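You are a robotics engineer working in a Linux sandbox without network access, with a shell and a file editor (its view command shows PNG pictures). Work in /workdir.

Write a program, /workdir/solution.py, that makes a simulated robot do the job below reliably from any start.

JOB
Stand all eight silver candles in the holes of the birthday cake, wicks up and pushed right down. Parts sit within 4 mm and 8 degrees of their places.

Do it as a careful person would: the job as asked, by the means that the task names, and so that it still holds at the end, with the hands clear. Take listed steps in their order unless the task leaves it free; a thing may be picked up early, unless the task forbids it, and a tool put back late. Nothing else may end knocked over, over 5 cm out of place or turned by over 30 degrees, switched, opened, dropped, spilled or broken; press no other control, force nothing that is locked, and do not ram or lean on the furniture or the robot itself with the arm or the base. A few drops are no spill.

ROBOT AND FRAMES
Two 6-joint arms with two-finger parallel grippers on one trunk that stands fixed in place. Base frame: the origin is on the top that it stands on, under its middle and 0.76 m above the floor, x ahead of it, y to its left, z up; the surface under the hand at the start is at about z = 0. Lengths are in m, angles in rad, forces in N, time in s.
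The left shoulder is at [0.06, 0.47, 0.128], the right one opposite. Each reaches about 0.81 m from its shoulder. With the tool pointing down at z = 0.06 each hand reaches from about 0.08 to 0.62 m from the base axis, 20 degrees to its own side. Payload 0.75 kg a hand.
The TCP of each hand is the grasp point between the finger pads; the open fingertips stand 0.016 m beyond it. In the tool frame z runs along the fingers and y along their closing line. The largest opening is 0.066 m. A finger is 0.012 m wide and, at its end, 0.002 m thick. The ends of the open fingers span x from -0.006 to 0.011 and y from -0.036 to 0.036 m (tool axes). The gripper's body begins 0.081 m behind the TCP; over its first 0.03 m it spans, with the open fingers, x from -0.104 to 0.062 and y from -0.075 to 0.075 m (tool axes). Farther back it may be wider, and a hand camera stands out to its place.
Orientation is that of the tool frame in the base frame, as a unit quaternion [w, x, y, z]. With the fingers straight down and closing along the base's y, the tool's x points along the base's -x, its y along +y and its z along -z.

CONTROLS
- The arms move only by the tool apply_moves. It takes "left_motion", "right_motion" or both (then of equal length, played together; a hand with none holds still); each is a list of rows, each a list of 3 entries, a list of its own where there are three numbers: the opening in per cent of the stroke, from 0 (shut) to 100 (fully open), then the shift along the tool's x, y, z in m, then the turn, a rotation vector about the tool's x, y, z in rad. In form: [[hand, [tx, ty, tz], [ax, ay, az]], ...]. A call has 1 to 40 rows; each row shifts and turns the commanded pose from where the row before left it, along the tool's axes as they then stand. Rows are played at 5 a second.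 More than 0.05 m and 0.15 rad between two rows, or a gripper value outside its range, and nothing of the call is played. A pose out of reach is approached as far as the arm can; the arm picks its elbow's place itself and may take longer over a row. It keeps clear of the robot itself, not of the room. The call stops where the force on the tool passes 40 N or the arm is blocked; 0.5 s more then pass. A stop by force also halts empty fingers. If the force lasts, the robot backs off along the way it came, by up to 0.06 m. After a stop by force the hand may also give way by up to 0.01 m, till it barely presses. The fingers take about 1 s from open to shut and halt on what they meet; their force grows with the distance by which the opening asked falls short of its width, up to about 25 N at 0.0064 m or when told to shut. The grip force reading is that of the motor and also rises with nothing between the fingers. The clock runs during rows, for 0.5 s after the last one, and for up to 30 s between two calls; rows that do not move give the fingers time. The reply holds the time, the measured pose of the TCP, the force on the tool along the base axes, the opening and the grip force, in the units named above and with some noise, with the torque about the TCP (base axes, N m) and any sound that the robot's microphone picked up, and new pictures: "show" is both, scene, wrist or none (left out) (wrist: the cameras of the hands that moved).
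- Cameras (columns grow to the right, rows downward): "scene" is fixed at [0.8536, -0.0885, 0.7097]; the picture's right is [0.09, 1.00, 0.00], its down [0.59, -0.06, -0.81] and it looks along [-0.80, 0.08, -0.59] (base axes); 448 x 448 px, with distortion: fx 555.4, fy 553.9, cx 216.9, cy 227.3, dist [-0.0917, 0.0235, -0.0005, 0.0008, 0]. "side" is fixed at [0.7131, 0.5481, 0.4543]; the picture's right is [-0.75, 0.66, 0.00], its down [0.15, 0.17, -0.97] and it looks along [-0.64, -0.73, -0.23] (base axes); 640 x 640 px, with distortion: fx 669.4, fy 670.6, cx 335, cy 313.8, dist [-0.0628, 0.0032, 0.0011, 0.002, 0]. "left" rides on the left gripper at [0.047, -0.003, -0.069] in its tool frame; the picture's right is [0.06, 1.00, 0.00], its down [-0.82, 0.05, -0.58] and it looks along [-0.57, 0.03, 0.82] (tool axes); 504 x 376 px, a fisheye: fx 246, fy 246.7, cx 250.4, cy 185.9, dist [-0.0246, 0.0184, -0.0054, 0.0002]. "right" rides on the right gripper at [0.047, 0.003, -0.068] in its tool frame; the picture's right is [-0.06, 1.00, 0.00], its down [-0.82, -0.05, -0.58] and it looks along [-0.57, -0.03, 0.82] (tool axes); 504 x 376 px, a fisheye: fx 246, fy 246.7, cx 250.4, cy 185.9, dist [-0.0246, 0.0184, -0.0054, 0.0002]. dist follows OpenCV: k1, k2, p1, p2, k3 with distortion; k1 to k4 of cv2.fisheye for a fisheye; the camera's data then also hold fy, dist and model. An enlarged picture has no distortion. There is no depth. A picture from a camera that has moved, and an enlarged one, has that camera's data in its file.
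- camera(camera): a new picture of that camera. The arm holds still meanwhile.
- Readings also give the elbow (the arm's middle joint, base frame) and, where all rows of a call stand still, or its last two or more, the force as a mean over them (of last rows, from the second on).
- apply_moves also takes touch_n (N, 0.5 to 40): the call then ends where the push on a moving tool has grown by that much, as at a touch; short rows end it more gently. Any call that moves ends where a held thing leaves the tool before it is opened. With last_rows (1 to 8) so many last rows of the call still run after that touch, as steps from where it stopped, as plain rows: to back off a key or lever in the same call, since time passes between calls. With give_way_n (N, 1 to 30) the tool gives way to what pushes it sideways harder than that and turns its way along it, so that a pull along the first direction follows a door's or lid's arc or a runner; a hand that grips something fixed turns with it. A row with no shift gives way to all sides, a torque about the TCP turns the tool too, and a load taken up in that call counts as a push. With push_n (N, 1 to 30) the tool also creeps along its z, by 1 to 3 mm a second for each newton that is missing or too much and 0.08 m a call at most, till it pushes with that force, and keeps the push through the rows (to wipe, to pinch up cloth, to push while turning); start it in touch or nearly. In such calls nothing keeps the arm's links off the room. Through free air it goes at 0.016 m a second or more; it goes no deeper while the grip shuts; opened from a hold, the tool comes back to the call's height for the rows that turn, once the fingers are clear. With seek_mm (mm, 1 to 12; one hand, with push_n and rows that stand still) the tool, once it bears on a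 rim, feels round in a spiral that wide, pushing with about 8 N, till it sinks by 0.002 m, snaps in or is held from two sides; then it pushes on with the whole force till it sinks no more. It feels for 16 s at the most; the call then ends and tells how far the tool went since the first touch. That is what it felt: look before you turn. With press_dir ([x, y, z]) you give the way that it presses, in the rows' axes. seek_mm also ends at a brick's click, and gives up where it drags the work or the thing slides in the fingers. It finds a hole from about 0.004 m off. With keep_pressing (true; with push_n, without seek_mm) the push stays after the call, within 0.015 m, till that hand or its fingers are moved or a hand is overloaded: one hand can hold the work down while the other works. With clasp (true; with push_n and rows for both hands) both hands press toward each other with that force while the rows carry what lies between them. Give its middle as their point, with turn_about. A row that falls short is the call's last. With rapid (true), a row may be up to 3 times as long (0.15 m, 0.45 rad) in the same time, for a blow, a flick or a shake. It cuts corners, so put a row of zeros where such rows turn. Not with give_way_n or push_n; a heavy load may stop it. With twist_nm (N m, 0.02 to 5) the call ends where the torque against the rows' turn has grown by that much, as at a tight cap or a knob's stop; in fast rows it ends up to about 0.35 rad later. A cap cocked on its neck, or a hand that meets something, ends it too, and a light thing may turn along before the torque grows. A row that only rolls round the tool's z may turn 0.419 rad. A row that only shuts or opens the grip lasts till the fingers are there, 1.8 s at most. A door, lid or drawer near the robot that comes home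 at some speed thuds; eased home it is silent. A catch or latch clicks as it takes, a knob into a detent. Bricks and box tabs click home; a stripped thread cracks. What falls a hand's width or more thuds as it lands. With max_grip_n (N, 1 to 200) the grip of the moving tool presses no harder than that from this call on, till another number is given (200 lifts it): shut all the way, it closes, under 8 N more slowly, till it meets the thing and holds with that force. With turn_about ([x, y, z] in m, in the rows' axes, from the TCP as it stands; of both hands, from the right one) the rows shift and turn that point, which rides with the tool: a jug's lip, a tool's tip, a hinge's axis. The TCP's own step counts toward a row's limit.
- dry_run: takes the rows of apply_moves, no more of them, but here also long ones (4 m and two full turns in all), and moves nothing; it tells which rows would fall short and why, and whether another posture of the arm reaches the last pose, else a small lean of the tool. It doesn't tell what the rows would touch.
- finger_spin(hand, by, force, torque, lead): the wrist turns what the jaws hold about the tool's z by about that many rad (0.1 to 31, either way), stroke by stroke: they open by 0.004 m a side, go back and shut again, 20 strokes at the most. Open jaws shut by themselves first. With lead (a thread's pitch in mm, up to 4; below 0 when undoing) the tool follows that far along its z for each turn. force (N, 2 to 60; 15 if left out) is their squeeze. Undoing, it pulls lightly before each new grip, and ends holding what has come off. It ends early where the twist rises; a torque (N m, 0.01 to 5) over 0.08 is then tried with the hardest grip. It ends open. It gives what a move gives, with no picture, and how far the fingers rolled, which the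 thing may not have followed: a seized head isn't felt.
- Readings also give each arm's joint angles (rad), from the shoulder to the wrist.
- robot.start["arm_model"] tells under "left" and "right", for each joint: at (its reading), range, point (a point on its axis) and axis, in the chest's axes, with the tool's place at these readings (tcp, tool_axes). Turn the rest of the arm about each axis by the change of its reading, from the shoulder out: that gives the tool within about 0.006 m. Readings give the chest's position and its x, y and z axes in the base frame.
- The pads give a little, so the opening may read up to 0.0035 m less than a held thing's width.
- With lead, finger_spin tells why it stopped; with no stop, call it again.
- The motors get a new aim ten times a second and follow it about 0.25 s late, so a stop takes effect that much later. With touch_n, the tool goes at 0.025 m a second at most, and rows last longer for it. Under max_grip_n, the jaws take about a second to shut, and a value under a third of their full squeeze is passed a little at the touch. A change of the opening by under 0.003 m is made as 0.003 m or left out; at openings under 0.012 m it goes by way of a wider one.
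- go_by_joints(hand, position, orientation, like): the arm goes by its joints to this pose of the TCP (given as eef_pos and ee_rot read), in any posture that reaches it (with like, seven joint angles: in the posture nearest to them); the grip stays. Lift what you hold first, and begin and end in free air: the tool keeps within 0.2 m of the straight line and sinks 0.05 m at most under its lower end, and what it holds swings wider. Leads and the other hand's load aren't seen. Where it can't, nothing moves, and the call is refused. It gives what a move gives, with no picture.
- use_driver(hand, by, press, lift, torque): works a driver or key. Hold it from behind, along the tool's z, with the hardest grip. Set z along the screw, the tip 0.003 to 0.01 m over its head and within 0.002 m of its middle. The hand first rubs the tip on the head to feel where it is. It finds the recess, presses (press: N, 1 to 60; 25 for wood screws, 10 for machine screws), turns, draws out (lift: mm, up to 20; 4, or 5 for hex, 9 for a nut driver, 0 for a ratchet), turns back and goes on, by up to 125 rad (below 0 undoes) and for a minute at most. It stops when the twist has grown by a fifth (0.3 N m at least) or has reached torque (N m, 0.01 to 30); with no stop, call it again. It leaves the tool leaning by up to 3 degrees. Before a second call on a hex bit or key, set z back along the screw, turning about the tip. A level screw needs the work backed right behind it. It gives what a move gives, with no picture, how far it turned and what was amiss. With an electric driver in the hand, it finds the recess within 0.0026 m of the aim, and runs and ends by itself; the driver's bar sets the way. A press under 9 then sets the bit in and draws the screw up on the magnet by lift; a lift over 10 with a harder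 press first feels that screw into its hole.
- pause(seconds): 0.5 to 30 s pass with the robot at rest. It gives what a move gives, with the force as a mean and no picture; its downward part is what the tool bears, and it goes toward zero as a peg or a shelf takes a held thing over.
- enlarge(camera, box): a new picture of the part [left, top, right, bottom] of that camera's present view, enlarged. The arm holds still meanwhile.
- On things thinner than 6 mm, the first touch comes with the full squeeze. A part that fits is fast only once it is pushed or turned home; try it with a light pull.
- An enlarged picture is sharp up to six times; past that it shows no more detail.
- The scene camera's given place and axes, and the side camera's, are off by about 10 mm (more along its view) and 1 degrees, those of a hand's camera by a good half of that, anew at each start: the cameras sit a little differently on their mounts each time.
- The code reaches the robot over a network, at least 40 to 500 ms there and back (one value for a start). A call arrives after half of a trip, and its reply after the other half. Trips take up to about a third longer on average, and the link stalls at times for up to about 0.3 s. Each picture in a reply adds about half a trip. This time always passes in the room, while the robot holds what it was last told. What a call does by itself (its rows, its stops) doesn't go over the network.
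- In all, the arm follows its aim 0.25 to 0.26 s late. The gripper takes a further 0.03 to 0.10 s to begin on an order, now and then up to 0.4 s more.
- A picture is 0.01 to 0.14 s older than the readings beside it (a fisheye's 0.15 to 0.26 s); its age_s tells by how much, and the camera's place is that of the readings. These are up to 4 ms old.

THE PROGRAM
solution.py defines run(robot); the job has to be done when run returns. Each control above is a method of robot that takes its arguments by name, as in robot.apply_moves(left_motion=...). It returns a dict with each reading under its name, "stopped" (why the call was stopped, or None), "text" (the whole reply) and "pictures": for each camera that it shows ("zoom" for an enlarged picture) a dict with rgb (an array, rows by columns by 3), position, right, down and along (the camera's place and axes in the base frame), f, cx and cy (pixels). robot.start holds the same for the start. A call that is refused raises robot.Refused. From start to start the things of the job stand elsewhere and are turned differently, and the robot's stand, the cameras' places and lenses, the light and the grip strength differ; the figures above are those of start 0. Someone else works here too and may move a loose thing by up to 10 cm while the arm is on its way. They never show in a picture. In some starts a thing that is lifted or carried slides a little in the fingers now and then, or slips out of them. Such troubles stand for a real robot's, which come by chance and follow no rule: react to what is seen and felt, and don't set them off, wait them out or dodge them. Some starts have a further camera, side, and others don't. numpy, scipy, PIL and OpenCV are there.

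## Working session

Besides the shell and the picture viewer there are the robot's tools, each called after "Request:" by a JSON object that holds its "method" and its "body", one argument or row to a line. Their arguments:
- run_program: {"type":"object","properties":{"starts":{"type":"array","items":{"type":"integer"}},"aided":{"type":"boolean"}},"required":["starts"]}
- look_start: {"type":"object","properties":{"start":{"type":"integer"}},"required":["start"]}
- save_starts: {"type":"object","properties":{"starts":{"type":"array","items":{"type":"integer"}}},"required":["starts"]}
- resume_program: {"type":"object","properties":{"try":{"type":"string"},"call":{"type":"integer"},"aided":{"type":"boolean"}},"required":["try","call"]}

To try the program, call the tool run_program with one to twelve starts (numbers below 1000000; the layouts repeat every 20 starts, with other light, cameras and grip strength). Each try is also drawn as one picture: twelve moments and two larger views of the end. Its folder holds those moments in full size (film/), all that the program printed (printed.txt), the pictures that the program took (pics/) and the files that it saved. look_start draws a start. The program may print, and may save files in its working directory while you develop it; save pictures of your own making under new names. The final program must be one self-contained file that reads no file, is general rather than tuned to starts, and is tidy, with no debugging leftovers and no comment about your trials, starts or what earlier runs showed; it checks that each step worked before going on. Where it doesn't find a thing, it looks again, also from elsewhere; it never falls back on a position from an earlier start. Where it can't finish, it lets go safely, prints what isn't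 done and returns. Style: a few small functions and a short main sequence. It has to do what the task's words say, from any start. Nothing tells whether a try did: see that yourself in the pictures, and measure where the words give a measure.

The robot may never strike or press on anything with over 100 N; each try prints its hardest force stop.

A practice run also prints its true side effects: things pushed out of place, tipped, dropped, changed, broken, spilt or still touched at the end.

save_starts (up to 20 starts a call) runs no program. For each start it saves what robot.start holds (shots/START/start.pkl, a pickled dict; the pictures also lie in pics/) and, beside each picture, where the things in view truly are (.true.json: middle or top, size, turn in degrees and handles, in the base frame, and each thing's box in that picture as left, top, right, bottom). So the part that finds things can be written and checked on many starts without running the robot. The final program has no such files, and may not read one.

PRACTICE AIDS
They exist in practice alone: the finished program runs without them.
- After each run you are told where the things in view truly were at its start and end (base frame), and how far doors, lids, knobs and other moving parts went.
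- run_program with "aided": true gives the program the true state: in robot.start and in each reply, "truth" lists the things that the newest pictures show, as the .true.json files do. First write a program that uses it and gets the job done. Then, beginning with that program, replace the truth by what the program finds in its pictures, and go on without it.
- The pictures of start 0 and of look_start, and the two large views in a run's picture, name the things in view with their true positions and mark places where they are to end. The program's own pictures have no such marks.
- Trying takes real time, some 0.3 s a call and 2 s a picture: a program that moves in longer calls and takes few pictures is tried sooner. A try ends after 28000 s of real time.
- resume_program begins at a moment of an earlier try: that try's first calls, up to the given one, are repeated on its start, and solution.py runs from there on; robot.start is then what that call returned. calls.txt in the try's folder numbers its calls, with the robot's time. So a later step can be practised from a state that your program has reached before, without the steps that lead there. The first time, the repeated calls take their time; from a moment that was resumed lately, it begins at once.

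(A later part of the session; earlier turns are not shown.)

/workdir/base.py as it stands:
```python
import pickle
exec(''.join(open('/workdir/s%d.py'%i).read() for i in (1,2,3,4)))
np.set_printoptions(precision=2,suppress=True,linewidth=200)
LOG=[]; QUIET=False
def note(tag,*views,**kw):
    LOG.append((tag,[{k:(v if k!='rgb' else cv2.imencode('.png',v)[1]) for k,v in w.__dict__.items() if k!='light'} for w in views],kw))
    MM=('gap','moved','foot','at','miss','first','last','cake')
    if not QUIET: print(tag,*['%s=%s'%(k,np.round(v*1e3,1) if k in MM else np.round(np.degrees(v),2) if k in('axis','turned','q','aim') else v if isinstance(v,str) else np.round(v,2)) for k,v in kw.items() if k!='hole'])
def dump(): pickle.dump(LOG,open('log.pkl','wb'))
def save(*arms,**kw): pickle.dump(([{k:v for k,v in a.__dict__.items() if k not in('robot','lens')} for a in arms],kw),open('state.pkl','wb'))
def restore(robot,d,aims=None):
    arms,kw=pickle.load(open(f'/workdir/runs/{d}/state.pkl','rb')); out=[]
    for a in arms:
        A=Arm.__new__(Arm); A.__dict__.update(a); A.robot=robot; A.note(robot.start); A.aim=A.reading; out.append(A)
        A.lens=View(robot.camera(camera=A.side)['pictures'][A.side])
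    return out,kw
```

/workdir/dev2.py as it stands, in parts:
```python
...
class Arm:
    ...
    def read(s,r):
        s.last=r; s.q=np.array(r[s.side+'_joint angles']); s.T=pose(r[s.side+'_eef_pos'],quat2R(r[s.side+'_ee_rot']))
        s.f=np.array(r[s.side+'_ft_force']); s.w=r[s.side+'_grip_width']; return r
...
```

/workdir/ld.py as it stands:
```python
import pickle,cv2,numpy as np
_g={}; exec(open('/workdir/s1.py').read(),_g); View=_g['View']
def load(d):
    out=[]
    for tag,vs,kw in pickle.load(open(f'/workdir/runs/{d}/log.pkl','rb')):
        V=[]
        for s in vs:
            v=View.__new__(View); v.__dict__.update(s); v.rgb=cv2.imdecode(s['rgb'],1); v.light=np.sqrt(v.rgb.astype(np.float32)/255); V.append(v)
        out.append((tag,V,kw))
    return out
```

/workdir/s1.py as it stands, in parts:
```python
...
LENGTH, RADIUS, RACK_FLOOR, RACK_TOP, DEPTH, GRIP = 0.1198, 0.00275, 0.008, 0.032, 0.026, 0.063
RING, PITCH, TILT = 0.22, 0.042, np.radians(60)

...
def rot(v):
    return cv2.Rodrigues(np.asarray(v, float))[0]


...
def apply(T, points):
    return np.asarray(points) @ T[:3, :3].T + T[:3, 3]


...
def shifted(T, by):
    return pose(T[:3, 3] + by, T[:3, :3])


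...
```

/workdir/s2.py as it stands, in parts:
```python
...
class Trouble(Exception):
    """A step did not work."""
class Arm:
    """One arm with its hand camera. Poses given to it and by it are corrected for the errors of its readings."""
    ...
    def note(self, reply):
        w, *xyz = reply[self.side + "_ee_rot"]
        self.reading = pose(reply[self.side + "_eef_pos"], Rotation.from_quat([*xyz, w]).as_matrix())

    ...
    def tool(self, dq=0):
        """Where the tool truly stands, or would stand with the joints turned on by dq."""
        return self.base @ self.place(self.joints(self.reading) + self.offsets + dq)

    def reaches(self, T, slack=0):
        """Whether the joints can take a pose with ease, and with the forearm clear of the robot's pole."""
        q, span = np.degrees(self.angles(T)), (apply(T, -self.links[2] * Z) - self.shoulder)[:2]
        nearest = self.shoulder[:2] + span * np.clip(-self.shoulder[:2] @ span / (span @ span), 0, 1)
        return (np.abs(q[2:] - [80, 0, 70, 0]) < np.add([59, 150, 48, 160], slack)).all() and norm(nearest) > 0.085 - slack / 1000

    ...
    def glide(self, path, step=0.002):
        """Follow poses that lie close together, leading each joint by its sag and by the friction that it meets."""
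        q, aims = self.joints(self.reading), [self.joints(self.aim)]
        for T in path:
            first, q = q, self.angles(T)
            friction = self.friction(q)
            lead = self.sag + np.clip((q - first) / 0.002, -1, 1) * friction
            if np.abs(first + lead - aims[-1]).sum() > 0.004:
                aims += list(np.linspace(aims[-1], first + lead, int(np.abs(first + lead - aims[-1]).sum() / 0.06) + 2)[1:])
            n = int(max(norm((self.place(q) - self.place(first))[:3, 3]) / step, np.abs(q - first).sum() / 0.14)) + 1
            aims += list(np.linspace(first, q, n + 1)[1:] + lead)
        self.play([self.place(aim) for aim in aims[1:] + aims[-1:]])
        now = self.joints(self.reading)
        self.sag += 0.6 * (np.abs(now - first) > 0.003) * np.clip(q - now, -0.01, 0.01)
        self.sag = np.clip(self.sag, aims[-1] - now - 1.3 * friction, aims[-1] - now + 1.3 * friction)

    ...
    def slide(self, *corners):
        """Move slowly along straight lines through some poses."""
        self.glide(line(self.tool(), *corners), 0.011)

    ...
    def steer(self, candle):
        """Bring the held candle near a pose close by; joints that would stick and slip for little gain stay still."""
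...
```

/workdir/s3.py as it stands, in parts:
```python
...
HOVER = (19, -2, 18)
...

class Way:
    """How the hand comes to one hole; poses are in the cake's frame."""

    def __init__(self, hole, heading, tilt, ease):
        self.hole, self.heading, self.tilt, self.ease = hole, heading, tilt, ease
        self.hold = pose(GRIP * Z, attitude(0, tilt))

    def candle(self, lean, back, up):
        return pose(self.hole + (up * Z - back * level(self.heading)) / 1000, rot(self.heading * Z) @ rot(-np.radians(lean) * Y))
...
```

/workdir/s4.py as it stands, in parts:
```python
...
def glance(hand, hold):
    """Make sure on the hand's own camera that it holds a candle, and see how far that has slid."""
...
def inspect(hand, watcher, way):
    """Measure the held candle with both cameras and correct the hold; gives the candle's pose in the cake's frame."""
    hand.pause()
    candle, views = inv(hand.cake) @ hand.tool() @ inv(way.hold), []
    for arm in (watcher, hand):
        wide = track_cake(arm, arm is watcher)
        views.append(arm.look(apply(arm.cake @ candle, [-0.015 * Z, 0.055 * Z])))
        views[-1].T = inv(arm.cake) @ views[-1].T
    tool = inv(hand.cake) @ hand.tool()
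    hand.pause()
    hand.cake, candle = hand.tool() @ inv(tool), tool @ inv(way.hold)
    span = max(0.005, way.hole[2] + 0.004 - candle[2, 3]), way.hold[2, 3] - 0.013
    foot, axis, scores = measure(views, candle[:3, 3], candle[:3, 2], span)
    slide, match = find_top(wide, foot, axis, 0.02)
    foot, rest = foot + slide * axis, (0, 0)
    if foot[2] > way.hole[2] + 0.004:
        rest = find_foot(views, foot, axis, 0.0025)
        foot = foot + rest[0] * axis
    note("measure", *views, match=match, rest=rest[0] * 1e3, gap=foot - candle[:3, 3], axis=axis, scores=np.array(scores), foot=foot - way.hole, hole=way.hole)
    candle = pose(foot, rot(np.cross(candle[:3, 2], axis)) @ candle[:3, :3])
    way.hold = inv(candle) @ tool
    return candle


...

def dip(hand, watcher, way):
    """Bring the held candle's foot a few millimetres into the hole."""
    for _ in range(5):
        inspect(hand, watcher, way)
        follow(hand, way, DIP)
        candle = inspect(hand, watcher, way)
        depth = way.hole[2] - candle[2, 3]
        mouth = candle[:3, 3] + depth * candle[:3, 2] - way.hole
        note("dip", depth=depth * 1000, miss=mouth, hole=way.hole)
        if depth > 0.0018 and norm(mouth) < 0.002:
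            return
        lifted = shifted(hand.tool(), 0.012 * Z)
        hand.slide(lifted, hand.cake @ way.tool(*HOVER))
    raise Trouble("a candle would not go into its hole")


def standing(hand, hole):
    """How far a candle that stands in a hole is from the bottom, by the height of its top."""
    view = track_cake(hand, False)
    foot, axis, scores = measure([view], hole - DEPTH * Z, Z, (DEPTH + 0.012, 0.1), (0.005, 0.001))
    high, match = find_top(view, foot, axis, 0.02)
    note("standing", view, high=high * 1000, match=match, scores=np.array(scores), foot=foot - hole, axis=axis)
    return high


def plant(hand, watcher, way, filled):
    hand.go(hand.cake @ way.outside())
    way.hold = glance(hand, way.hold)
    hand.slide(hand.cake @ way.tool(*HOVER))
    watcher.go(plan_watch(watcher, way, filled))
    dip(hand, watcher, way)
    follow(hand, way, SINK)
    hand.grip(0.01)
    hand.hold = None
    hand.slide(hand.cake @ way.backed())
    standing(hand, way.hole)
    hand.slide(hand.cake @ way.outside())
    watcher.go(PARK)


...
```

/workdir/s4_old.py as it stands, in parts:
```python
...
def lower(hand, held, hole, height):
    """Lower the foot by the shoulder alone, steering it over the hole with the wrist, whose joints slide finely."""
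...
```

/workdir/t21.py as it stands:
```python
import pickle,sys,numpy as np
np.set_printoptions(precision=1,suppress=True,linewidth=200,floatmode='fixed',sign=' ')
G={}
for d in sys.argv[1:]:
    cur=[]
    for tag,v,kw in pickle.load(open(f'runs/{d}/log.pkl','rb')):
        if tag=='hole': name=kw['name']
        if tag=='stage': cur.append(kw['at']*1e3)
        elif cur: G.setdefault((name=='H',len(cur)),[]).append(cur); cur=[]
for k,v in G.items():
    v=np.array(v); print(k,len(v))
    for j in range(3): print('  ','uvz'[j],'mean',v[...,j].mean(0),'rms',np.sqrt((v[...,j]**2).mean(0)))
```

```bash
cd /workdir && python - <<'EOF'
s=open('s1.py').read()
a=s.index('HOLES = '); b=s.index('WIRES = ')
s=s[:a]+'''HOLES = np.array([(49.2, -68.2, 191), (0, 80.2, 191), (0.9, -80.4, 191), (-41.8, 67.9, 191), (-41.6, -0.3, 191),
                  (-41.5, -68.2, 191), (-73.8, 34.6, 191), (-73.5, -35.4, 191)]) / 1000
'''+s[b:]
s=s.replace("RING, PITCH, TILT = 0.22, 0.042, np.radians(60)","RING, PITCH = 0.22, 0.042")
open('s1.py','w').write(s)
s=open('s2.py').read()
s=s.replace("self.sag += 0.6 *","self.sag += 0.4 *")
s=s.replace('''    def reaches(''','''    def candle(self):
        return self.tool() @ inv(self.hold)

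    def reaches(''')
open('s2.py','w').write(s)
s=open('s3.py').read()
a=s.index('HOVER = '); b=s.index('class Way')
s=s[:a]+'''HOVER = (17.5, -2, 18)
DIP = [(15, -2, 10), (13.5, -2, 5), (12.7, -2, 2), (12, -1.8, -0.4), (11, 1.8, -1.4), (9.5, 0.8, -4.5)]
SINK = [(6.5, 0.2, -8), (2.5, 0, -13), (0, 0, -18), (0, 0, -22)]


'''+s[b:]
open('s3.py','w').write(s)
s=open('s4.py').read()
s=s.replace("    way.hold = inv(candle) @ tool\n","    hand.hold = way.hold = inv(candle) @ tool\n")
s=s.replace("    way.hold = glance(hand, way.hold)","    hand.hold = way.hold = glance(hand, way.hold)")
a=s.index('def dip('); b=s.index('def standing(')
s=s[:a]+'''def lower(hand, way, stages):
    """Steer the held candle's foot down through some stages, never up again."""
    def height():
        return 1000 * (apply(inv(hand.cake), hand.candle()[:3, 3]) - way.hole)[2]
    for lean, back, up in stages:
        for k in range(3):
            hand.steer(hand.cake @ way.candle(lean, back, min(up, height())))
            if height() < up + (1 if up < 0 else 3):
                break
        note("stage", at=rot(-way.heading * Z) @ (inv(hand.cake) @ hand.candle() - way.candle(lean, back, up))[:3, 3], k=k)


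def dip(hand, watcher, way):
    """Bring the held candle's foot a few millimetres into the hole."""
    for _ in range(6):
        inspect(hand, watcher, way)
        for stages in (DIP, DIP[-1:]):
            lower(hand, way, stages)
            candle = inspect(hand, watcher, way)
            depth = way.hole[2] - candle[2, 3]
            mouth = candle[:3, 3] + depth * candle[:3, 2] - way.hole
            note("dip", depth=depth * 1000, miss=mouth, hole=way.hole)
            if norm(mouth) > 0.0018:
                break
            if depth > 0.0022:
                return
        hand.slide(shifted(hand.tool(), 0.012 * Z), hand.cake @ way.tool(*HOVER))
    raise Trouble("a candle would not go into its hole")


'''+s[b:]
open('s4.py','w').write(s)
EOF
cat > flow.py <<'EOF'
from base import *
import base, traceback
def run(robot):
  base.QUIET=True
  try: base.run(robot)
  except Exception: traceback.print_exc(limit=-3)
  finally: dump()
EOF
cat > rep.py <<'EOF'
import pickle,sys,glob,numpy as np
np.set_printoptions(precision=1,suppress=True,linewidth=200)
for d in sum([sorted(glob.glob(f'runs/{a}*')) for a in sys.argv[1:]],[]):
    out=d[5:]+':'
    for tag,v,kw in pickle.load(open(f'{d}/log.pkl','rb')):
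        if tag=='hole': out+=' | '+kw['name']
        if tag=='dip': out+=' %.1f/%.1f'%(kw['depth'],np.linalg.norm(kw['miss'])*1e3)
        if tag=='glance' and (abs(kw['slide'])>4.5 or kw['match']<.7): out+=' slide%.0f(%.2f)'%(kw['slide'],kw['match'])
        if tag=='measure' and (np.linalg.norm(kw['gap'])>.006 or min(kw['scores'])<.45 or kw['match']<.7): out+=' GAP%s%s(%.2f)'%(kw['gap']*1e3,np.round(kw['scores']*100),kw['match'])
        if tag=='track' and kw['score']<5: out+=' LOST-%s(%.1f)'%(kw['side'],kw['score'])
        if tag=='above' and (np.linalg.norm(kw['gap'])>.006 or min(kw['scores'])<.4): out+=' RACK%s%s'%(kw['gap'][:2]*1e3,np.round(kw['scores']*100))
        if tag=='learn' and kw['misfit']>.8: out+=' misfit%.1f'%kw['misfit']
        if tag=='trouble': out+=' TROUBLE(%s)'%kw['what']
    print(out)
EOF
python rep.py 029
```

```text
029_start20: | H RACK[-1.8  0. ][43. 33.] 1.0/4.5 LOST-right(4.5) 0.2/5.0 LOST-right(4.3) 4.6/0.9 | G 3.6/0.7 | F GAP[ 0.  -0.7  0.5][43. 60.](0.89) GAP[ 1.7  1.  -0.2][60. 59.](0.58) 5.5/0.3 | E 2.6/0.2 | D 4.7/0.6 | C GAP[-0.   0.6  2. ][40. 68.](0.89) 3.5/0.7 | B 3.7/0.7 | A 4.3/0.2
029_start24: | H RACK[-2.4  1.2][39. 40.] -0.9/3.9 2.4/1.3 | G 6.9/0.2 | F 2.9/1.0 | E 0.8/0.2 4.4/0.5 | D 2.8/0.4 | C 4.1/0.7 | B 1.4/0.4 2.0/0.7 | A 3.8/0.5
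```

Request:
{"method": "run_program", "body": {
  "starts": [21,22,23,26,27,29,30,31],
  "aided": true
}}

```text
start 21: the program ran to its end; ended at 1050 s after 454 calls; force stops 0; side effects: none; picture: runs/032_start21/film.png
truly, at the start (base frame, m): silver birthday candle middle [0.179, 0.108, 0.072], turned -167.0 degrees; silver birthday candle middle [0.189, 0.067, 0.072], turned -167.0 degrees; silver birthday candle middle [0.198, 0.026, 0.072], turned -167.0 degrees; silver birthday candle middle [0.208, -0.014, 0.072], turned -167.0 degrees; silver birthday candle middle [0.218, -0.055, 0.072], turned -167.0 degrees; silver birthday candle middle [0.227, -0.096, 0.072], turned -167.0 degrees; silver birthday candle middle [0.237, -0.137, 0.072], turned -167.0 degrees; silver birthday candle middle [0.246, -0.178, 0.072], turned -167.0 degrees; pearl cake pick middle [0.496, -0.138, 0.242], turned -90.0 degrees; chocolate birthday cake middle [0.47, -0.07, 0.157], turned 0.0 degrees; pearl cake pick middle [0.561, -0.066, 0.252], turned 0.0 degrees; pearl cake pick middle [0.496, 0.01, 0.237], turned 90.0 degrees; greeting card middle [0.501, 0.52, 0.074], turned -85.0 degrees; black mobile phone middle [0.29, 0.44, 0.005], turned -80.0 degrees; glass cake stand middle [0.47, -0.07, 0.053], turned 180.0 degrees; phone side button middle [0.324, 0.408, 0.005], slid to -0.0 (shut 0.0, open 0.001)
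truly, at the end (base frame, m): silver birthday candle middle [0.397, -0.105, 0.229], turned 140.0 degrees; silver birthday candle middle [0.397, -0.035, 0.229], turned -163.0 degrees; silver birthday candle middle [0.43, -0.138, 0.229], turned 171.0 degrees; silver birthday candle middle [0.429, -0.07, 0.229], turned -178.0 degrees; silver birthday candle middle [0.43, -0.003, 0.229], turned 172.0 degrees; silver birthday candle middle [0.472, -0.15, 0.229], turned -176.0 degrees; silver birthday candle middle [0.471, 0.009, 0.229], turned 178.0 degrees; silver birthday candle middle [0.52, -0.138, 0.229], turned -170.0 degrees; pearl cake pick middle [0.504, -0.137, 0.242], turned -82.0 degrees; chocolate birthday cake middle [0.47, -0.07, 0.157], turned 0.0 degrees; wooden candle block middle [0.213, -0.035, 0.016], turned -77.0 degrees; glass cake stand middle [0.47, -0.07, 0.053], turned 180.0 degrees; pearl cake pick middle [0.508, 0.009, 0.236], turned 79.0 degrees; red candle lighter middle [0.305, -0.304, 0.011], turned 20.0 degrees; lighter trigger middle [0.289, -0.314, 0.011], slid to -0.0 (shut 0.0, open 0.007); pearl cake pick middle [0.561, -0.07, 0.252], turned -5.0 degrees
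truly, parts that move: phone side button slides from 0 (shut) to 1 (open) mm: -0 at the start, -0 to -0 on the way, -0 at the end; lighter trigger slides from 0 (shut) to 7 (open) mm: -0 at the start, -0 to -0 on the way, -0 at the end; camera shutter button slides from 0 (shut) to 2 (open) mm: -0 at the start, -0 to -0 on the way, -0 at the end; lighter safety slide slides from 0 (shut) to 8 (open) mm: -0 at the start, -0 to -0 on the way, -0 at the end; camera power button slides from 0 (shut) to 2 (open) mm: -0 at the start, -0 to -0 on the way, -0 at the end; camera lens slides from 0 (shut) to 18 (open) mm: 0 at the start, 0 to 0 on the way, 0 at the end; camera battery flap turns from 0 (shut) to 110 (open) degrees: 0 at the start, 0 to 0 on the way, 0 at the end; candle box lid turns from 0 (shut) to 170 (open) degrees: -0 at the start, -0 to -0 on the way, -0 at the end

start 22: the program ran to its end; ended at 862 s after 440 calls; force stops 0; side effects: none; picture: runs/032_start22/film.png
truly, at the start (base frame, m): silver birthday candle middle [0.201, 0.115, 0.072], turned -170.0 degrees; silver birthday candle middle [0.208, 0.073, 0.072], turned -170.0 degrees; silver birthday candle middle [0.216, 0.032, 0.072], turned -170.0 degrees; silver birthday candle middle [0.223, -0.01, 0.072], turned -170.0 degrees; silver birthday candle middle [0.23, -0.051, 0.072], turned -170.0 degrees; silver birthday candle middle [0.237, -0.092, 0.072], turned -170.0 degrees; silver birthday candle middle [0.244, -0.134, 0.072], turned -170.0 degrees; silver birthday candle middle [0.251, -0.175, 0.072], turned -170.0 degrees; pearl cake pick middle [0.496, -0.138, 0.242], turned -90.0 degrees; chocolate birthday cake middle [0.47, -0.07, 0.157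], turned 0.0 degrees; pearl cake pick middle [0.496, 0.01, 0.237], turned 90.0 degrees; greeting card middle [0.501, 0.52, 0.074], turned -85.0 degrees; black mobile phone middle [0.29, 0.44, 0.005], turned -80.0 degrees; pearl cake pick middle [0.561, -0.066, 0.252], turned 0.0 degrees; wooden candle block middle [0.226, -0.03, 0.016], turned -80.0 degrees; glass cake stand middle [0.47, -0.07, 0.053], turned 180.0 degrees
truly, at the end (base frame, m): silver birthday candle middle [0.398, -0.105, 0.229], turned 100.0 degrees; silver birthday candle middle [0.398, -0.035, 0.229], turned 155.0 degrees; silver birthday candle middle [0.43, -0.138, 0.229], turned 168.0 degrees; silver birthday candle middle [0.429, -0.071, 0.229], turned 178.0 degrees; silver birthday candle middle [0.429, -0.003, 0.229], turned 179.0 degrees; silver birthday candle middle [0.472, -0.151, 0.229], turned 178.0 degrees; silver birthday candle middle [0.471, 0.009, 0.229], turned 173.0 degrees; silver birthday candle middle [0.52, -0.138, 0.229], turned -166.0 degrees; pearl cake pick middle [0.5, -0.138, 0.242], turned -86.0 degrees; chocolate birthday cake middle [0.47, -0.07, 0.157], turned 0.0 degrees; wooden candle block middle [0.228, -0.031, 0.016], turned -80.0 degrees; pearl cake pick middle [0.502, 0.01, 0.236], turned 84.0 degrees; glass cake stand middle [0.47, -0.07, 0.053], turned 180.0 degrees; red candle lighter middle [0.305, -0.304, 0.011], turned 20.0 degrees; lighter trigger middle [0.289, -0.314, 0.011], slid to -0.0 (shut 0.0, open 0.007); pearl cake pick middle [0.561, -0.07, 0.252], turned -5.0 degrees
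truly, parts that move: lighter trigger slides from 0 (shut) to 7 (open) mm: -0 at the start, -0 to -0 on the way, -0 at the end; camera shutter button slides from 0 (shut) to 2 (open) mm: -0 at the start, -0 to -0 on the way, -0 at the end; camera power button slides from 0 (shut) to 2 (open) mm: -0 at the start, -0 to -0 on the way, -0 at the end; lighter safety slide slides from 0 (shut) to 8 (open) mm: -0 at the start, -0 to -0 on the way, -0 at the end; phone side button slides from 0 (shut) to 1 (open) mm: -0 at the start, -0 to -0 on the way, -0 at the end; blue flip cap turns from 0 (shut) to 170 (open) degrees: 170 at the start, 170 to 170 on the way, 170 at the end; camera battery flap turns from 0 (shut) to 110 (open) degrees: 0 at the start, 0 to 0 on the way, 0 at the end; candle box lid turns from 0 (shut) to 170 (open) degrees: -0 at the start, -0 to -0 on the way, -0 at the end

start 23: the program ran to its end; ended at 957 s after 457 calls; force stops 0; side effects: none; picture: runs/032_start23/film.png
truly, at the start (base frame, m): silver birthday candle middle [0.235, 0.159, 0.072], turned -179.0 degrees; silver birthday candle middle [0.236, 0.117, 0.072], turned -179.0 degrees; silver birthday candle middle [0.236, 0.075, 0.072], turned -179.0 degrees; silver birthday candle middle [0.237, 0.033, 0.072], turned -179.0 degrees; silver birthday candle middle [0.238, -0.009, 0.072], turned -179.0 degrees; silver birthday candle middle [0.238, -0.051, 0.072], turned -179.0 degrees; silver birthday candle middle [0.239, -0.093, 0.072], turned -179.0 degrees; silver birthday candle middle [0.24, -0.135, 0.072], turned -179.0 degrees; blue flip cap middle [0.172, -0.621, 0.197], turned to 170.0 degrees (shut 0.0, open 170.0); camera power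 button middle [0.242, -0.448, 0.06], slid to -0.0 (shut 0.0, open 0.002); camera shutter button middle [0.218, -0.441, 0.06], slid to -0.0 (shut 0.0, open 0.002); blue shaker lid middle [0.124, -0.629, 0.179], turned 180.0 degrees; black compact camera middle [0.25, -0.45, 0.03], turned -15.0 degrees; greeting card middle [0.501, 0.52, 0.074], turned -85.0 degrees; black mobile phone middle [0.29, 0.44, 0.005], turned -80.0 degrees; camera wrist strap middle [0.359, -0.472, 0.002]
truly, at the end (base frame, m): silver birthday candle middle [0.397, -0.105, 0.229], turned 148.0 degrees; silver birthday candle middle [0.398, -0.035, 0.229], turned 153.0 degrees; silver birthday candle middle [0.429, -0.138, 0.229], turned 154.0 degrees; silver birthday candle middle [0.43, -0.07, 0.229], turned 168.0 degrees; silver birthday candle middle [0.43, -0.002, 0.229], turned 172.0 degrees; silver birthday candle middle [0.471, -0.151, 0.229], turned 171.0 degrees; silver birthday candle middle [0.471, 0.01, 0.229], turned -177.0 degrees; silver birthday candle middle [0.519, -0.138, 0.229], turned -167.0 degrees; pearl cake pick middle [0.499, -0.138, 0.242], turned -87.0 degrees; chocolate birthday cake middle [0.47, -0.07, 0.157], turned 0.0 degrees; pearl cake pick middle [0.501, 0.01, 0.236], turned 85.0 degrees; glass cake stand middle [0.47, -0.07, 0.053], turned 180.0 degrees; wooden candle block middle [0.237, 0.013, 0.016], turned -89.0 degrees; red candle lighter middle [0.305, -0.304, 0.011], turned 20.0 degrees; pearl cake pick middle [0.561, -0.068, 0.252], turned -3.0 degrees; greeting card middle [0.501, 0.52, 0.074], turned -85.0 degrees
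truly, parts that move: blue flip cap turns from 0 (shut) to 170 (open) degrees: 170 at the start, 170 to 170 on the way, 170 at the end; camera power button slides from 0 (shut) to 2 (open) mm: -0 at the start, -0 to -0 on the way, -0 at the end; camera shutter button slides from 0 (shut) to 2 (open) mm: -0 at the start, -0 to -0 on the way, -0 at the end; lighter trigger slides from 0 (shut) to 7 (open) mm: -0 at the start, -0 to -0 on the way, -0 at the end; lighter safety slide slides from 0 (shut) to 8 (open) mm: -0 at the start, -0 to -0 on the way, -0 at the end; phone side button slides from 0 (shut) to 1 (open) mm: -0 at the start, -0 to -0 on the way, -0 at the end; camera battery flap turns from 0 (shut) to 110 (open) degrees: 0 at the start, 0 to 0 on the way, 0 at the end; candle box lid turns from 0 (shut) to 170 (open) degrees: -0 at the start, -0 to -0 on the way, -0 at the end

start 26: the program ran to its end; ended at 994 s after 468 calls; force stops 0; side effects: none; picture: runs/032_start26/film.png
truly, at the start (base frame, m): silver birthday candle middle [0.219, 0.155, 0.072], turned -175.0 degrees; silver birthday candle middle [0.222, 0.113, 0.072], turned -175.0 degrees; silver birthday candle middle [0.225, 0.071, 0.072], turned -175.0 degrees; silver birthday candle middle [0.229, 0.029, 0.072], turned -175.0 degrees; silver birthday candle middle [0.232, -0.013, 0.072], turned -175.0 degrees; silver birthday candle middle [0.235, -0.055, 0.072], turned -175.0 degrees; silver birthday candle middle [0.239, -0.097, 0.072], turned -175.0 degrees; silver birthday candle middle [0.242, -0.138, 0.072], turned -175.0 degrees; blue flip cap middle [0.172, -0.621, 0.197], turned to 170.0 degrees (shut 0.0, open 170.0); camera power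 button middle [0.242, -0.448, 0.06], slid to -0.0 (shut 0.0, open 0.002); blue shaker lid middle [0.124, -0.629, 0.179], turned 180.0 degrees; camera shutter button middle [0.218, -0.441, 0.06], slid to -0.0 (shut 0.0, open 0.002); pearl cake pick middle [0.496, 0.011, 0.237], turned 90.0 degrees; camera lens middle [0.262, -0.459, 0.029], slid to 0.0 (shut 0.0, open 0.018); black compact camera middle [0.25, -0.45, 0.03], turned -15.0 degrees; camera battery flap middle [0.2, -0.437, 0.029], turned to 0.0 degrees (shut 0.0, open 110.0)
truly, at the end (base frame, m): silver birthday candle middle [0.398, -0.105, 0.229], turned 150.0 degrees; silver birthday candle middle [0.398, -0.035, 0.229], turned 153.0 degrees; silver birthday candle middle [0.43, -0.138, 0.229], turned 166.0 degrees; silver birthday candle middle [0.43, -0.07, 0.229], turned 170.0 degrees; silver birthday candle middle [0.43, -0.002, 0.229], turned -177.0 degrees; silver birthday candle middle [0.472, -0.15, 0.229], turned 173.0 degrees; silver birthday candle middle [0.471, 0.01, 0.229], turned 178.0 degrees; silver birthday candle middle [0.519, -0.138, 0.229], turned -122.0 degrees; pearl cake pick middle [0.5, -0.138, 0.242], turned -86.0 degrees; chocolate birthday cake middle [0.47, -0.07, 0.157], turned 0.0 degrees; pearl cake pick middle [0.503, 0.01, 0.236], turned 83.0 degrees; wooden candle block middle [0.23, 0.006, 0.016], turned -86.0 degrees; glass cake stand middle [0.47, -0.07, 0.053], turned -180.0 degrees; red candle lighter middle [0.305, -0.304, 0.011], turned 20.0 degrees; pearl cake pick middle [0.561, -0.071, 0.252], turned -8.0 degrees; greeting card middle [0.501, 0.52, 0.074], turned -85.0 degrees
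truly, parts that move: blue flip cap turns from 0 (shut) to 170 (open) degrees: 170 at the start, 170 to 170 on the way, 170 at the end; camera power button slides from 0 (shut) to 2 (open) mm: -0 at the start, -0 to -0 on the way, -0 at the end; camera shutter button slides from 0 (shut) to 2 (open) mm: -0 at the start, -0 to -0 on the way, -0 at the end; camera lens slides from 0 (shut) to 18 (open) mm: 0 at the start, 0 to 0 on the way, 0 at the end; camera battery flap turns from 0 (shut) to 110 (open) degrees: 0 at the start, 0 to 0 on the way, 0 at the end; lighter safety slide slides from 0 (shut) to 8 (open) mm: -0 at the start, -0 to -0 on the way, -0 at the end; lighter trigger slides from 0 (shut) to 7 (open) mm: -0 at the start, -0 to -0 on the way, -0 at the end; phone side button slides from 0 (shut) to 1 (open) mm: -0 at the start, -0 to -0 on the way, -0 at the end

start 27: the program ran to its end; ended at 931 s after 471 calls; force stops 0; side effects: none; picture: runs/032_start27/film.png
truly, at the start (base frame, m): silver birthday candle middle [0.24, 0.099, 0.072], turned 170.0 degrees; silver birthday candle middle [0.233, 0.058, 0.072], turned 170.0 degrees; silver birthday candle middle [0.225, 0.017, 0.072], turned 170.0 degrees; silver birthday candle middle [0.218, -0.025, 0.072], turned 170.0 degrees; silver birthday candle middle [0.21, -0.066, 0.072], turned 170.0 degrees; silver birthday candle middle [0.203, -0.107, 0.072], turned 170.0 degrees; silver birthday candle middle [0.195, -0.148, 0.072], turned 170.0 degrees; silver birthday candle middle [0.188, -0.19, 0.072], turned 170.0 degrees; pearl cake pick middle [0.496, -0.138, 0.242], turned -90.0 degrees; chocolate birthday cake middle [0.47, -0.07, 0.157], turned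 0.0 degrees; pearl cake pick middle [0.496, 0.01, 0.237], turned 90.0 degrees; greeting card middle [0.501, 0.52, 0.074], turned -85.0 degrees; pearl cake pick middle [0.561, -0.066, 0.252], turned 0.0 degrees; black mobile phone middle [0.29, 0.44, 0.005], turned -80.0 degrees; phone side button middle [0.324, 0.408, 0.005], slid to -0.0 (shut 0.0, open 0.001); wooden candle block middle [0.214, -0.045, 0.016], turned -100.0 degrees
truly, at the end (base frame, m): silver birthday candle middle [0.397, -0.106, 0.229], turned 142.0 degrees; silver birthday candle middle [0.397, -0.035, 0.229], turned 152.0 degrees; silver birthday candle middle [0.43, -0.139, 0.229], turned 159.0 degrees; silver birthday candle middle [0.429, -0.071, 0.229], turned 161.0 degrees; silver birthday candle middle [0.429, -0.003, 0.229], turned 172.0 degrees; silver birthday candle middle [0.471, -0.151, 0.229], turned 161.0 degrees; silver birthday candle middle [0.471, 0.01, 0.229], turned -176.0 degrees; silver birthday candle middle [0.52, -0.138, 0.229], turned 144.0 degrees; pearl cake pick middle [0.507, -0.137, 0.241], turned -78.0 degrees; chocolate birthday cake middle [0.469, -0.07, 0.157], turned 0.0 degrees; pearl cake pick middle [0.483, 0.009, 0.236], turned 102.0 degrees; wooden candle block middle [0.214, -0.046, 0.016], turned -100.0 degrees; lighter safety slide middle [0.285, -0.28, 0.011], slid to -0.0 (shut 0.0, open 0.008); glass cake stand middle [0.47, -0.07, 0.053], turned -180.0 degrees; red candle lighter middle [0.305, -0.304, 0.011], turned 20.0 degrees; pearl cake pick middle [0.56, -0.073, 0.252], turned -11.0 degrees
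truly, parts that move: phone side button slides from 0 (shut) to 1 (open) mm: -0 at the start, -0 to -0 on the way, -0 at the end; lighter safety slide slides from 0 (shut) to 8 (open) mm: -0 at the start, -0 to -0 on the way, -0 at the end; lighter trigger slides from 0 (shut) to 7 (open) mm: -0 at the start, -0 to -0 on the way, -0 at the end; camera shutter button slides from 0 (shut) to 2 (open) mm: -0 at the start, -0 to -0 on the way, -0 at the end; camera power button slides from 0 (shut) to 2 (open) mm: -0 at the start, -0 to -0 on the way, -0 at the end; camera battery flap turns from 0 (shut) to 110 (open) degrees: 0 at the start, 0 to 0 on the way, 0 at the end; blue flip cap turns from 0 (shut) to 170 (open) degrees: 170 at the start, 170 to 170 on the way, 170 at the end; candle box lid turns from 0 (shut) to 170 (open) degrees: -0 at the start, -0 to -0 on the way, -0 at the end

start 29: the program ran to its end; ended at 892 s after 459 calls; force stops 0; side effects: none; picture: runs/032_start29/film.png
truly, at the start (base frame, m): silver birthday candle middle [0.216, 0.06, 0.072], turned 167.0 degrees; silver birthday candle middle [0.207, 0.019, 0.072], turned 167.0 degrees; silver birthday candle middle [0.198, -0.022, 0.072], turned 167.0 degrees; silver birthday candle middle [0.188, -0.063, 0.072], turned 167.0 degrees; silver birthday candle middle [0.179, -0.104, 0.072], turned 167.0 degrees; silver birthday candle middle [0.17, -0.144, 0.072], turned 167.0 degrees; silver birthday candle middle [0.16, -0.185, 0.072], turned 167.0 degrees; silver birthday candle middle [0.151, -0.226, 0.072], turned 167.0 degrees; pearl cake pick middle [0.496, -0.188, 0.242], turned -90.0 degrees; chocolate birthday cake middle [0.47, -0.12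, 0.157], turned 0.0 degrees; greeting card middle [0.501, 0.47, 0.074], turned -85.0 degrees; pearl cake pick middle [0.561, -0.116, 0.252], turned 0.0 degrees; black mobile phone middle [0.29, 0.39, 0.005], turned -80.0 degrees; pearl cake pick middle [0.496, -0.04, 0.237], turned 90.0 degrees; phone side button middle [0.324, 0.358, 0.005], slid to -0.0 (shut 0.0, open 0.001); lighter trigger middle [0.289, -0.364, 0.011], slid to -0.0 (shut 0.0, open 0.007)
truly, at the end (base frame, m): silver birthday candle middle [0.398, -0.155, 0.229], turned 148.0 degrees; silver birthday candle middle [0.398, -0.086, 0.229], turned 152.0 degrees; silver birthday candle middle [0.429, -0.188, 0.229], turned 152.0 degrees; silver birthday candle middle [0.43, -0.121, 0.229], turned 154.0 degrees; silver birthday candle middle [0.429, -0.053, 0.229], turned 174.0 degrees; silver birthday candle middle [0.472, -0.201, 0.229], turned 156.0 degrees; silver birthday candle middle [0.471, -0.041, 0.229], turned 154.0 degrees; silver birthday candle middle [0.52, -0.188, 0.229], turned 134.0 degrees; pearl cake pick middle [0.506, -0.187, 0.241], turned -79.0 degrees; chocolate birthday cake middle [0.47, -0.12, 0.157], turned 0.0 degrees; wooden candle block middle [0.184, -0.085, 0.016], turned -103.0 degrees; glass cake stand middle [0.47, -0.12, 0.053], turned -180.0 degrees; pearl cake pick middle [0.508, -0.041, 0.236], turned 79.0 degrees; red candle lighter middle [0.305, -0.354, 0.011], turned 20.0 degrees; pearl cake pick middle [0.561, -0.119, 0.252], turned -5.0 degrees; lighter trigger middle [0.289, -0.364, 0.011], slid to -0.0 (shut 0.0, open 0.007)
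truly, parts that move: phone side button slides from 0 (shut) to 1 (open) mm: -0 at the start, -0 to -0 on the way, -0 at the end; lighter trigger slides from 0 (shut) to 7 (open) mm: -0 at the start, -0 to -0 on the way, -0 at the end; lighter safety slide slides from 0 (shut) to 8 (open) mm: -0 at the start, -0 to -0 on the way, -0 at the end; camera shutter button slides from 0 (shut) to 2 (open) mm: -0 at the start, -0 to -0 on the way, -0 at the end; camera battery flap turns from 0 (shut) to 110 (open) degrees: 0 at the start, 0 to 0 on the way, 0 at the end; camera power button slides from 0 (shut) to 2 (open) mm: -0 at the start, -0 to -0 on the way, -0 at the end; candle box lid turns from 0 (shut) to 170 (open) degrees: -0 at the start, -0 to -0 on the way, -0 at the end

start 30: the program ran to its end; ended at 897 s after 450 calls; force stops 0; side effects: none; picture: runs/032_start30/film.png
truly, at the start (base frame, m): silver birthday candle middle [0.236, 0.16, 0.072], turned 175.0 degrees; silver birthday candle middle [0.233, 0.118, 0.072], turned 175.0 degrees; silver birthday candle middle [0.229, 0.076, 0.072], turned 175.0 degrees; silver birthday candle middle [0.226, 0.035, 0.072], turned 175.0 degrees; silver birthday candle middle [0.222, -0.007, 0.072], turned 175.0 degrees; silver birthday candle middle [0.219, -0.049, 0.072], turned 175.0 degrees; silver birthday candle middle [0.215, -0.091, 0.072], turned 175.0 degrees; silver birthday candle middle [0.211, -0.133, 0.072], turned 175.0 degrees; blue flip cap middle [0.172, -0.621, 0.197], turned to 170.0 degrees (shut 0.0, open 170.0); camera power button middle [0.242, -0.448, 0.06], slid to -0.0 (shut 0.0, open 0.002); camera shutter button middle [0.218, -0.441, 0.06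], slid to -0.0 (shut 0.0, open 0.002); blue shaker lid middle [0.124, -0.629, 0.179], turned 180.0 degrees; black compact camera middle [0.25, -0.45, 0.03], turned -15.0 degrees; camera battery flap middle [0.2, -0.437, 0.029], turned to 0.0 degrees (shut 0.0, open 110.0); greeting card middle [0.501, 0.52, 0.074], turned -85.0 degrees; black mobile phone middle [0.29, 0.44, 0.005], turned -80.0 degrees
truly, at the end (base frame, m): silver birthday candle middle [0.398, -0.105, 0.229], turned 132.0 degrees; silver birthday candle middle [0.398, -0.035, 0.229], turned 149.0 degrees; silver birthday candle middle [0.429, -0.138, 0.229], turned 147.0 degrees; silver birthday candle middle [0.43, -0.07, 0.229], turned 153.0 degrees; silver birthday candle middle [0.43, -0.002, 0.229], turned 170.0 degrees; silver birthday candle middle [0.472, -0.151, 0.229], turned 170.0 degrees; silver birthday candle middle [0.472, 0.01, 0.229], turned 173.0 degrees; silver birthday candle middle [0.52, -0.138, 0.229], turned 167.0 degrees; pearl cake pick middle [0.494, -0.138, 0.242], turned -92.0 degrees; chocolate birthday cake middle [0.47, -0.07, 0.157], turned 0.0 degrees; pearl cake pick middle [0.497, 0.01, 0.236], turned 89.0 degrees; lighter safety slide middle [0.285, -0.28, 0.011], slid to -0.0 (shut 0.0, open 0.008); glass cake stand middle [0.47, -0.07, 0.053], turned 180.0 degrees; wooden candle block middle [0.224, 0.013, 0.016], turned -95.0 degrees; red candle lighter middle [0.305, -0.304, 0.011], turned 20.0 degrees; lighter trigger middle [0.29, -0.313, 0.011], slid to -0.0 (shut 0.0, open 0.007)
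truly, parts that move: blue flip cap turns from 0 (shut) to 170 (open) degrees: 170 at the start, 170 to 170 on the way, 170 at the end; camera power button slides from 0 (shut) to 2 (open) mm: -0 at the start, -0 to -0 on the way, -0 at the end; camera shutter button slides from 0 (shut) to 2 (open) mm: -0 at the start, -0 to -0 on the way, -0 at the end; camera battery flap turns from 0 (shut) to 110 (open) degrees: 0 at the start, 0 to 0 on the way, 0 at the end; lighter safety slide slides from 0 (shut) to 8 (open) mm: -0 at the start, -0 to -0 on the way, -0 at the end; lighter trigger slides from 0 (shut) to 7 (open) mm: -0 at the start, -0 to -0 on the way, -0 at the end; phone side button slides from 0 (shut) to 1 (open) mm: -0 at the start, -0 to -0 on the way, -0 at the end; candle box lid turns from 0 (shut) to 170 (open) degrees: -0 at the start, -0 to -0 on the way, -0 at the end

start 31: the program ran to its end; ended at 926 s after 471 calls; force stops 0; side effects: none; picture: runs/032_start31/film.png
truly, at the start (base frame, m): silver birthday candle middle [0.22, 0.118, 0.072], turned -180.0 degrees; silver birthday candle middle [0.22, 0.076, 0.072], turned -180.0 degrees; silver birthday candle middle [0.22, 0.034, 0.072], turned -180.0 degrees; silver birthday candle middle [0.22, -0.008, 0.072], turned -180.0 degrees; silver birthday candle middle [0.221, -0.05, 0.072], turned -180.0 degrees; silver birthday candle middle [0.221, -0.092, 0.072], turned -180.0 degrees; silver birthday candle middle [0.221, -0.134, 0.072], turned -180.0 degrees; silver birthday candle middle [0.221, -0.176, 0.072], turned -180.0 degrees; pearl cake pick middle [0.496, -0.188, 0.242], turned -90.0 degrees; chocolate birthday cake middle [0.47, -0.12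, 0.157], turned 0.0 degrees; pearl cake pick middle [0.496, -0.04, 0.237], turned 90.0 degrees; pearl cake pick middle [0.561, -0.116, 0.252], turned 0.0 degrees; greeting card middle [0.501, 0.47, 0.074], turned -85.0 degrees; glass cake stand middle [0.47, -0.12, 0.053], turned 180.0 degrees; black mobile phone middle [0.29, 0.39, 0.005], turned -80.0 degrees; phone side button middle [0.324, 0.358, 0.005], slid to -0.0 (shut 0.0, open 0.001)
truly, at the end (base frame, m): silver birthday candle middle [0.398, -0.155, 0.229], turned 150.0 degrees; silver birthday candle middle [0.398, -0.086, 0.229], turned 153.0 degrees; silver birthday candle middle [0.43, -0.188, 0.229], turned 166.0 degrees; silver birthday candle middle [0.43, -0.12, 0.229], turned 166.0 degrees; silver birthday candle middle [0.43, -0.053, 0.229], turned 172.0 degrees; silver birthday candle middle [0.472, -0.2, 0.229], turned 172.0 degrees; silver birthday candle middle [0.472, -0.04, 0.229], turned -177.0 degrees; silver birthday candle middle [0.519, -0.188, 0.229], turned -171.0 degrees; pearl cake pick middle [0.507, -0.187, 0.241], turned -79.0 degrees; chocolate birthday cake middle [0.47, -0.12, 0.157], turned 0.0 degrees; lighter safety slide middle [0.285, -0.33, 0.011], slid to -0.0 (shut 0.0, open 0.008); glass cake stand middle [0.47, -0.12, 0.053], turned 180.0 degrees; pearl cake pick middle [0.508, -0.041, 0.236], turned 79.0 degrees; wooden candle block middle [0.22, -0.03, 0.016], turned -90.0 degrees; red candle lighter middle [0.305, -0.354, 0.011], turned 20.0 degrees; pearl cake pick middle [0.561, -0.12, 0.252], turned -5.0 degrees
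truly, parts that move: phone side button slides from 0 (shut) to 1 (open) mm: -0 at the start, -0 to -0 on the way, -0 at the end; lighter safety slide slides from 0 (shut) to 8 (open) mm: -0 at the start, -0 to -0 on the way, -0 at the end; lighter trigger slides from 0 (shut) to 7 (open) mm: -0 at the start, -0 to -0 on the way, -0 at the end; camera battery flap turns from 0 (shut) to 110 (open) degrees: 0 at the start, 0 to 0 on the way, 0 at the end; camera shutter button slides from 0 (shut) to 2 (open) mm: -0 at the start, -0 to -0 on the way, -0 at the end; camera power button slides from 0 (shut) to 2 (open) mm: -0 at the start, -0 to -0 on the way, -0 at the end; candle box lid turns from 0 (shut) to 170 (open) degrees: -0 at the start, -0 to -0 on the way, -0 at the end
```

```bash
cd /workdir; python rep.py 032; python t21.py $(cd runs; ls -d 032*)
```

```text
032_start21: | H RACK[-3.  3.][36. 39.] LOST-right(4.3) 5.9/0.6 | G 6.4/0.7 | F 4.0/0.1 | E 3.4/1.0 | D 4.0/0.3 | C 3.8/0.1 | B 4.0/0.6 | A 4.7/0.4
032_start22: | H RACK[-1.8 -0.6][40. 36.] LOST-right(3.5) 5.6/0.2 | G LOST-right(3.0) 4.5/0.9 | F 5.3/0.4 | E 5.2/0.9 | D 4.2/0.5 | C 4.7/0.5 | B 3.8/0.8 | A 5.7/0.7
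032_start23: | H RACK[-0.6 -0.6][36. 29.] LOST-right(2.4) 4.6/1.3 | G LOST-right(3.6) 4.3/0.4 | F GAP[0.4 0.6 1.2][44. 61.](0.92) 4.3/0.7 | E 4.1/1.1 | D 4.2/0.7 | C 3.9/0.3 | B 3.7/0.7 | A 4.5/0.5
032_start26: misfit3.6 | H RACK[-1.8  0.6][40. 28.] 3.8/0.5 | G 4.9/0.9 | F 3.1/0.1 | E 4.1/1.0 | D slide-13(0.55) 3.4/0.4 | C 4.6/0.8 | B 4.2/0.5 | A 5.6/0.9
032_start27: | H slide13(0.87) GAP[ -2.2   6.3 -11. ][71. 71.](0.90) 5.3/0.6 | G LOST-right(4.8) -0.2/0.6 LOST-right(3.7) 1.0/1.4 LOST-right(4.4) 3.5/0.7 | F 4.3/0.6 | E 3.9/0.9 | D 4.2/0.9 | C 4.7/0.2 | B 4.2/0.6 | A 3.7/0.2
032_start29: | H 6.0/0.6 | G 3.2/0.7 | F 5.9/0.4 | E GAP[ 0.6 -2.2  2.4][63. 64.](0.48) 5.1/0.9 | D 5.1/1.0 | C 5.4/0.6 | B 4.6/0.6 | A 4.3/0.5
032_start30: | H RACK[0.  1.2][39. 39.] LOST-right(2.3) GAP[ 3.3 -5.4 -0.9][67. 73.](0.83) 9.5/0.9 | G LOST-right(4.9) 5.4/0.7 | F 2.8/0.8 | E 2.9/1.2 | D 4.0/0.8 | C 3.9/0.2 | B 3.2/0.6 | A 5.0/0.6
032_start31: misfit3.0 | H RACK[-1.2  0.6][39. 38.] LOST-right(4.5) 5.5/1.4 | G 4.9/0.8 | F 3.4/0.7 | E 5.2/0.9 | D 4.8/0.3 | C 4.7/0.3 | B 5.3/1.0 | A 4.5/0.7
(True, 6) 8
   u mean [-0.6 -0.7  0.2 -0.7  2.2  0.6] rms [ 0.7  0.8  0.6  0.8  2.2  0.9]
   v mean [-0.5 -0.5 -0.4 -0.4  0.2  0.1] rms [ 0.9  0.6  0.7  0.5  0.3  0.4]
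   z mean [ 1.3  0.2  0.5 -1.3 -0.6 -0.6] rms [ 2.1  1.3  1.3  2.0  1.4  1.2]
(True, 4) 8
   u mean [-0.1 -1.1 -1.4 -1.0] rms [ 1.0  1.4  1.6  1.1]
   v mean [ 0.1 -0.0 -0.4 -0.0] rms [ 0.6  0.5  0.5  0.6]
   z mean [-3.0 -2.4 -1.8 -1.8] rms [ 3.7  2.9  2.3  2.6]
(False, 6) 57
   u mean [-0.4 -0.2 -0.0 -0.4  0.7 -0.4] rms [ 0.9  0.6  0.6  0.7  0.9  0.6]
   v mean [ 0.7  0.3  0.3  0.3 -1.1  0.0] rms [ 1.3  0.8  0.8  0.6  1.2  0.5]
   z mean [ 0.6  0.4  0.4  0.3  0.0  0.1] rms [ 1.3  0.9  0.9  0.7  0.6  0.6]
(False, 4) 56
   u mean [ 0.3 -0.2 -0.4 -0.0] rms [ 0.8  0.7  0.7  0.5]
   v mean [-0.0  0.2  0.2  0.3] rms [ 0.6  0.6  0.6  0.6]
   z mean [ 0.4 -0.0 -0.3  0.3] rms [ 1.5  1.0  0.9  1.1]
(False, 1) 1
   u mean [ 2.3] rms [ 2.3]
   v mean [-0.9] rms [ 0.9]
   z mean [ 1.4] rms [ 1.4]
```

```bash
cd /workdir
cp s1.py s2.py s3.py s4.py bak/; cat > t22.py <<'EOF'
import sys
from ld import *
# run:tag:index[:view] ...
ims=[]
for a in sys.argv[3:]:
    r,tag,i,*k=a.split(':'); L=[e for e in load(r) if e[0]==tag][int(i)]; v=L[1][int(k[0]) if k else 0]
    print(a,{k:(np.round(x,3) if not isinstance(x,str) else x) for k,x in L[2].items()})
    h=int(sys.argv[2]); im=cv2.resize(v.rgb,(int(v.rgb.shape[1]*h/v.rgb.shape[0]),h),interpolation=cv2.INTER_CUBIC); ims.append(im)
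c=int(sys.argv[1]); W=max(i.shape[1] for i in ims); ims=[np.pad(i,((0,0),(0,W-i.shape[1]),(0,0))) for i in ims]
while len(ims)%c: ims.append(0*ims[0])
cv2.imwrite('viz/a.png',np.vstack([np.hstack(ims[i:i+c]) for i in range(0,len(ims),c)])[...,::-1])
EOF
python t22.py 2 420 032_start27:glance:0 032_start26:glance:4 032_start23:above:0:1 032_start23:above:0:0; python - <<'EOF'
import pickle,numpy as np
for s in (26,31):
    print([ (kw['side'][0],round(kw['score'],1)) if t=='sight' else ('misfit',round(kw['misfit'],1)) for t,v,kw in pickle.load(open(f'/workdir/runs/032_start{s}/log.pkl','rb')) if t in('sight','learn')])
EOF
```

```text
032_start27:glance:0 {'scores': array([0.755], dtype=float32), 'slide': np.float64(13.25), 'match': np.float32(0.873), 'foot': array([ 0.527, -0.263,  0.204]), 'axis': array([ 0.007, -0.307,  0.952])}
032_start26:glance:4 {'scores': array([0.569], dtype=float32), 'slide': np.float64(-12.75), 'match': np.float32(0.551), 'foot': array([ 0.28 , -0.115,  0.209]), 'axis': array([-0.283, -0.123,  0.951])}
032_start23:above:0:1 {'gap': array([-0.001, -0.001,  0.   ]), 'scores': array([0.365, 0.293], dtype=float32)}
032_start23:above:0:0 {'gap': array([-0.001, -0.001,  0.   ]), 'scores': array([0.365, 0.293], dtype=float32)}
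[('l', np.float64(7.2)), ('l', np.float64(21.8)), ('l', np.float64(15.5)), ('l', np.float64(12.1)), ('l', np.float64(18.6)), ('l', np.float64(19.0)), ('misfit', np.float64(3.6)), ('l', np.float64(23.9)), ('l', np.float64(16.2)), ('l', np.float64(16.6)), ('l', np.float64(18.5)), ('l', np.float64(18.4)), ('misfit', np.float64(0.5)), ('r', np.float64(24.8)), ('r', np.float64(25.7)), ('r', np.float64(20.6)), ('r', np.float64(17.0)), ('r', np.float64(25.0)), ('r', np.float64(18.1)), ('r', np.float64(18.2)), ('misfit', np.float64(0.3))]
[('l', np.float64(19.9)), ('l', np.float64(17.1)), ('l', np.float64(13.7)), ('l', np.float64(18.5)), ('l', np.float64(17.6)), ('misfit', np.float64(3.0)), ('l', np.float64(23.3)), ('l', np.float64(16.7)), ('l', np.float64(20.1)), ('l', np.float64(18.8)), ('l', np.float64(17.4)), ('misfit', np.float64(0.5)), ('r', np.float64(26.4)), ('r', np.float64(26.3)), ('r', np.float64(20.0)), ('r', np.float64(17.0)), ('r', np.float64(24.9)), ('r', np.float64(18.0)), ('r', np.float64(19.6)), ('misfit', np.float64(0.3))]
```

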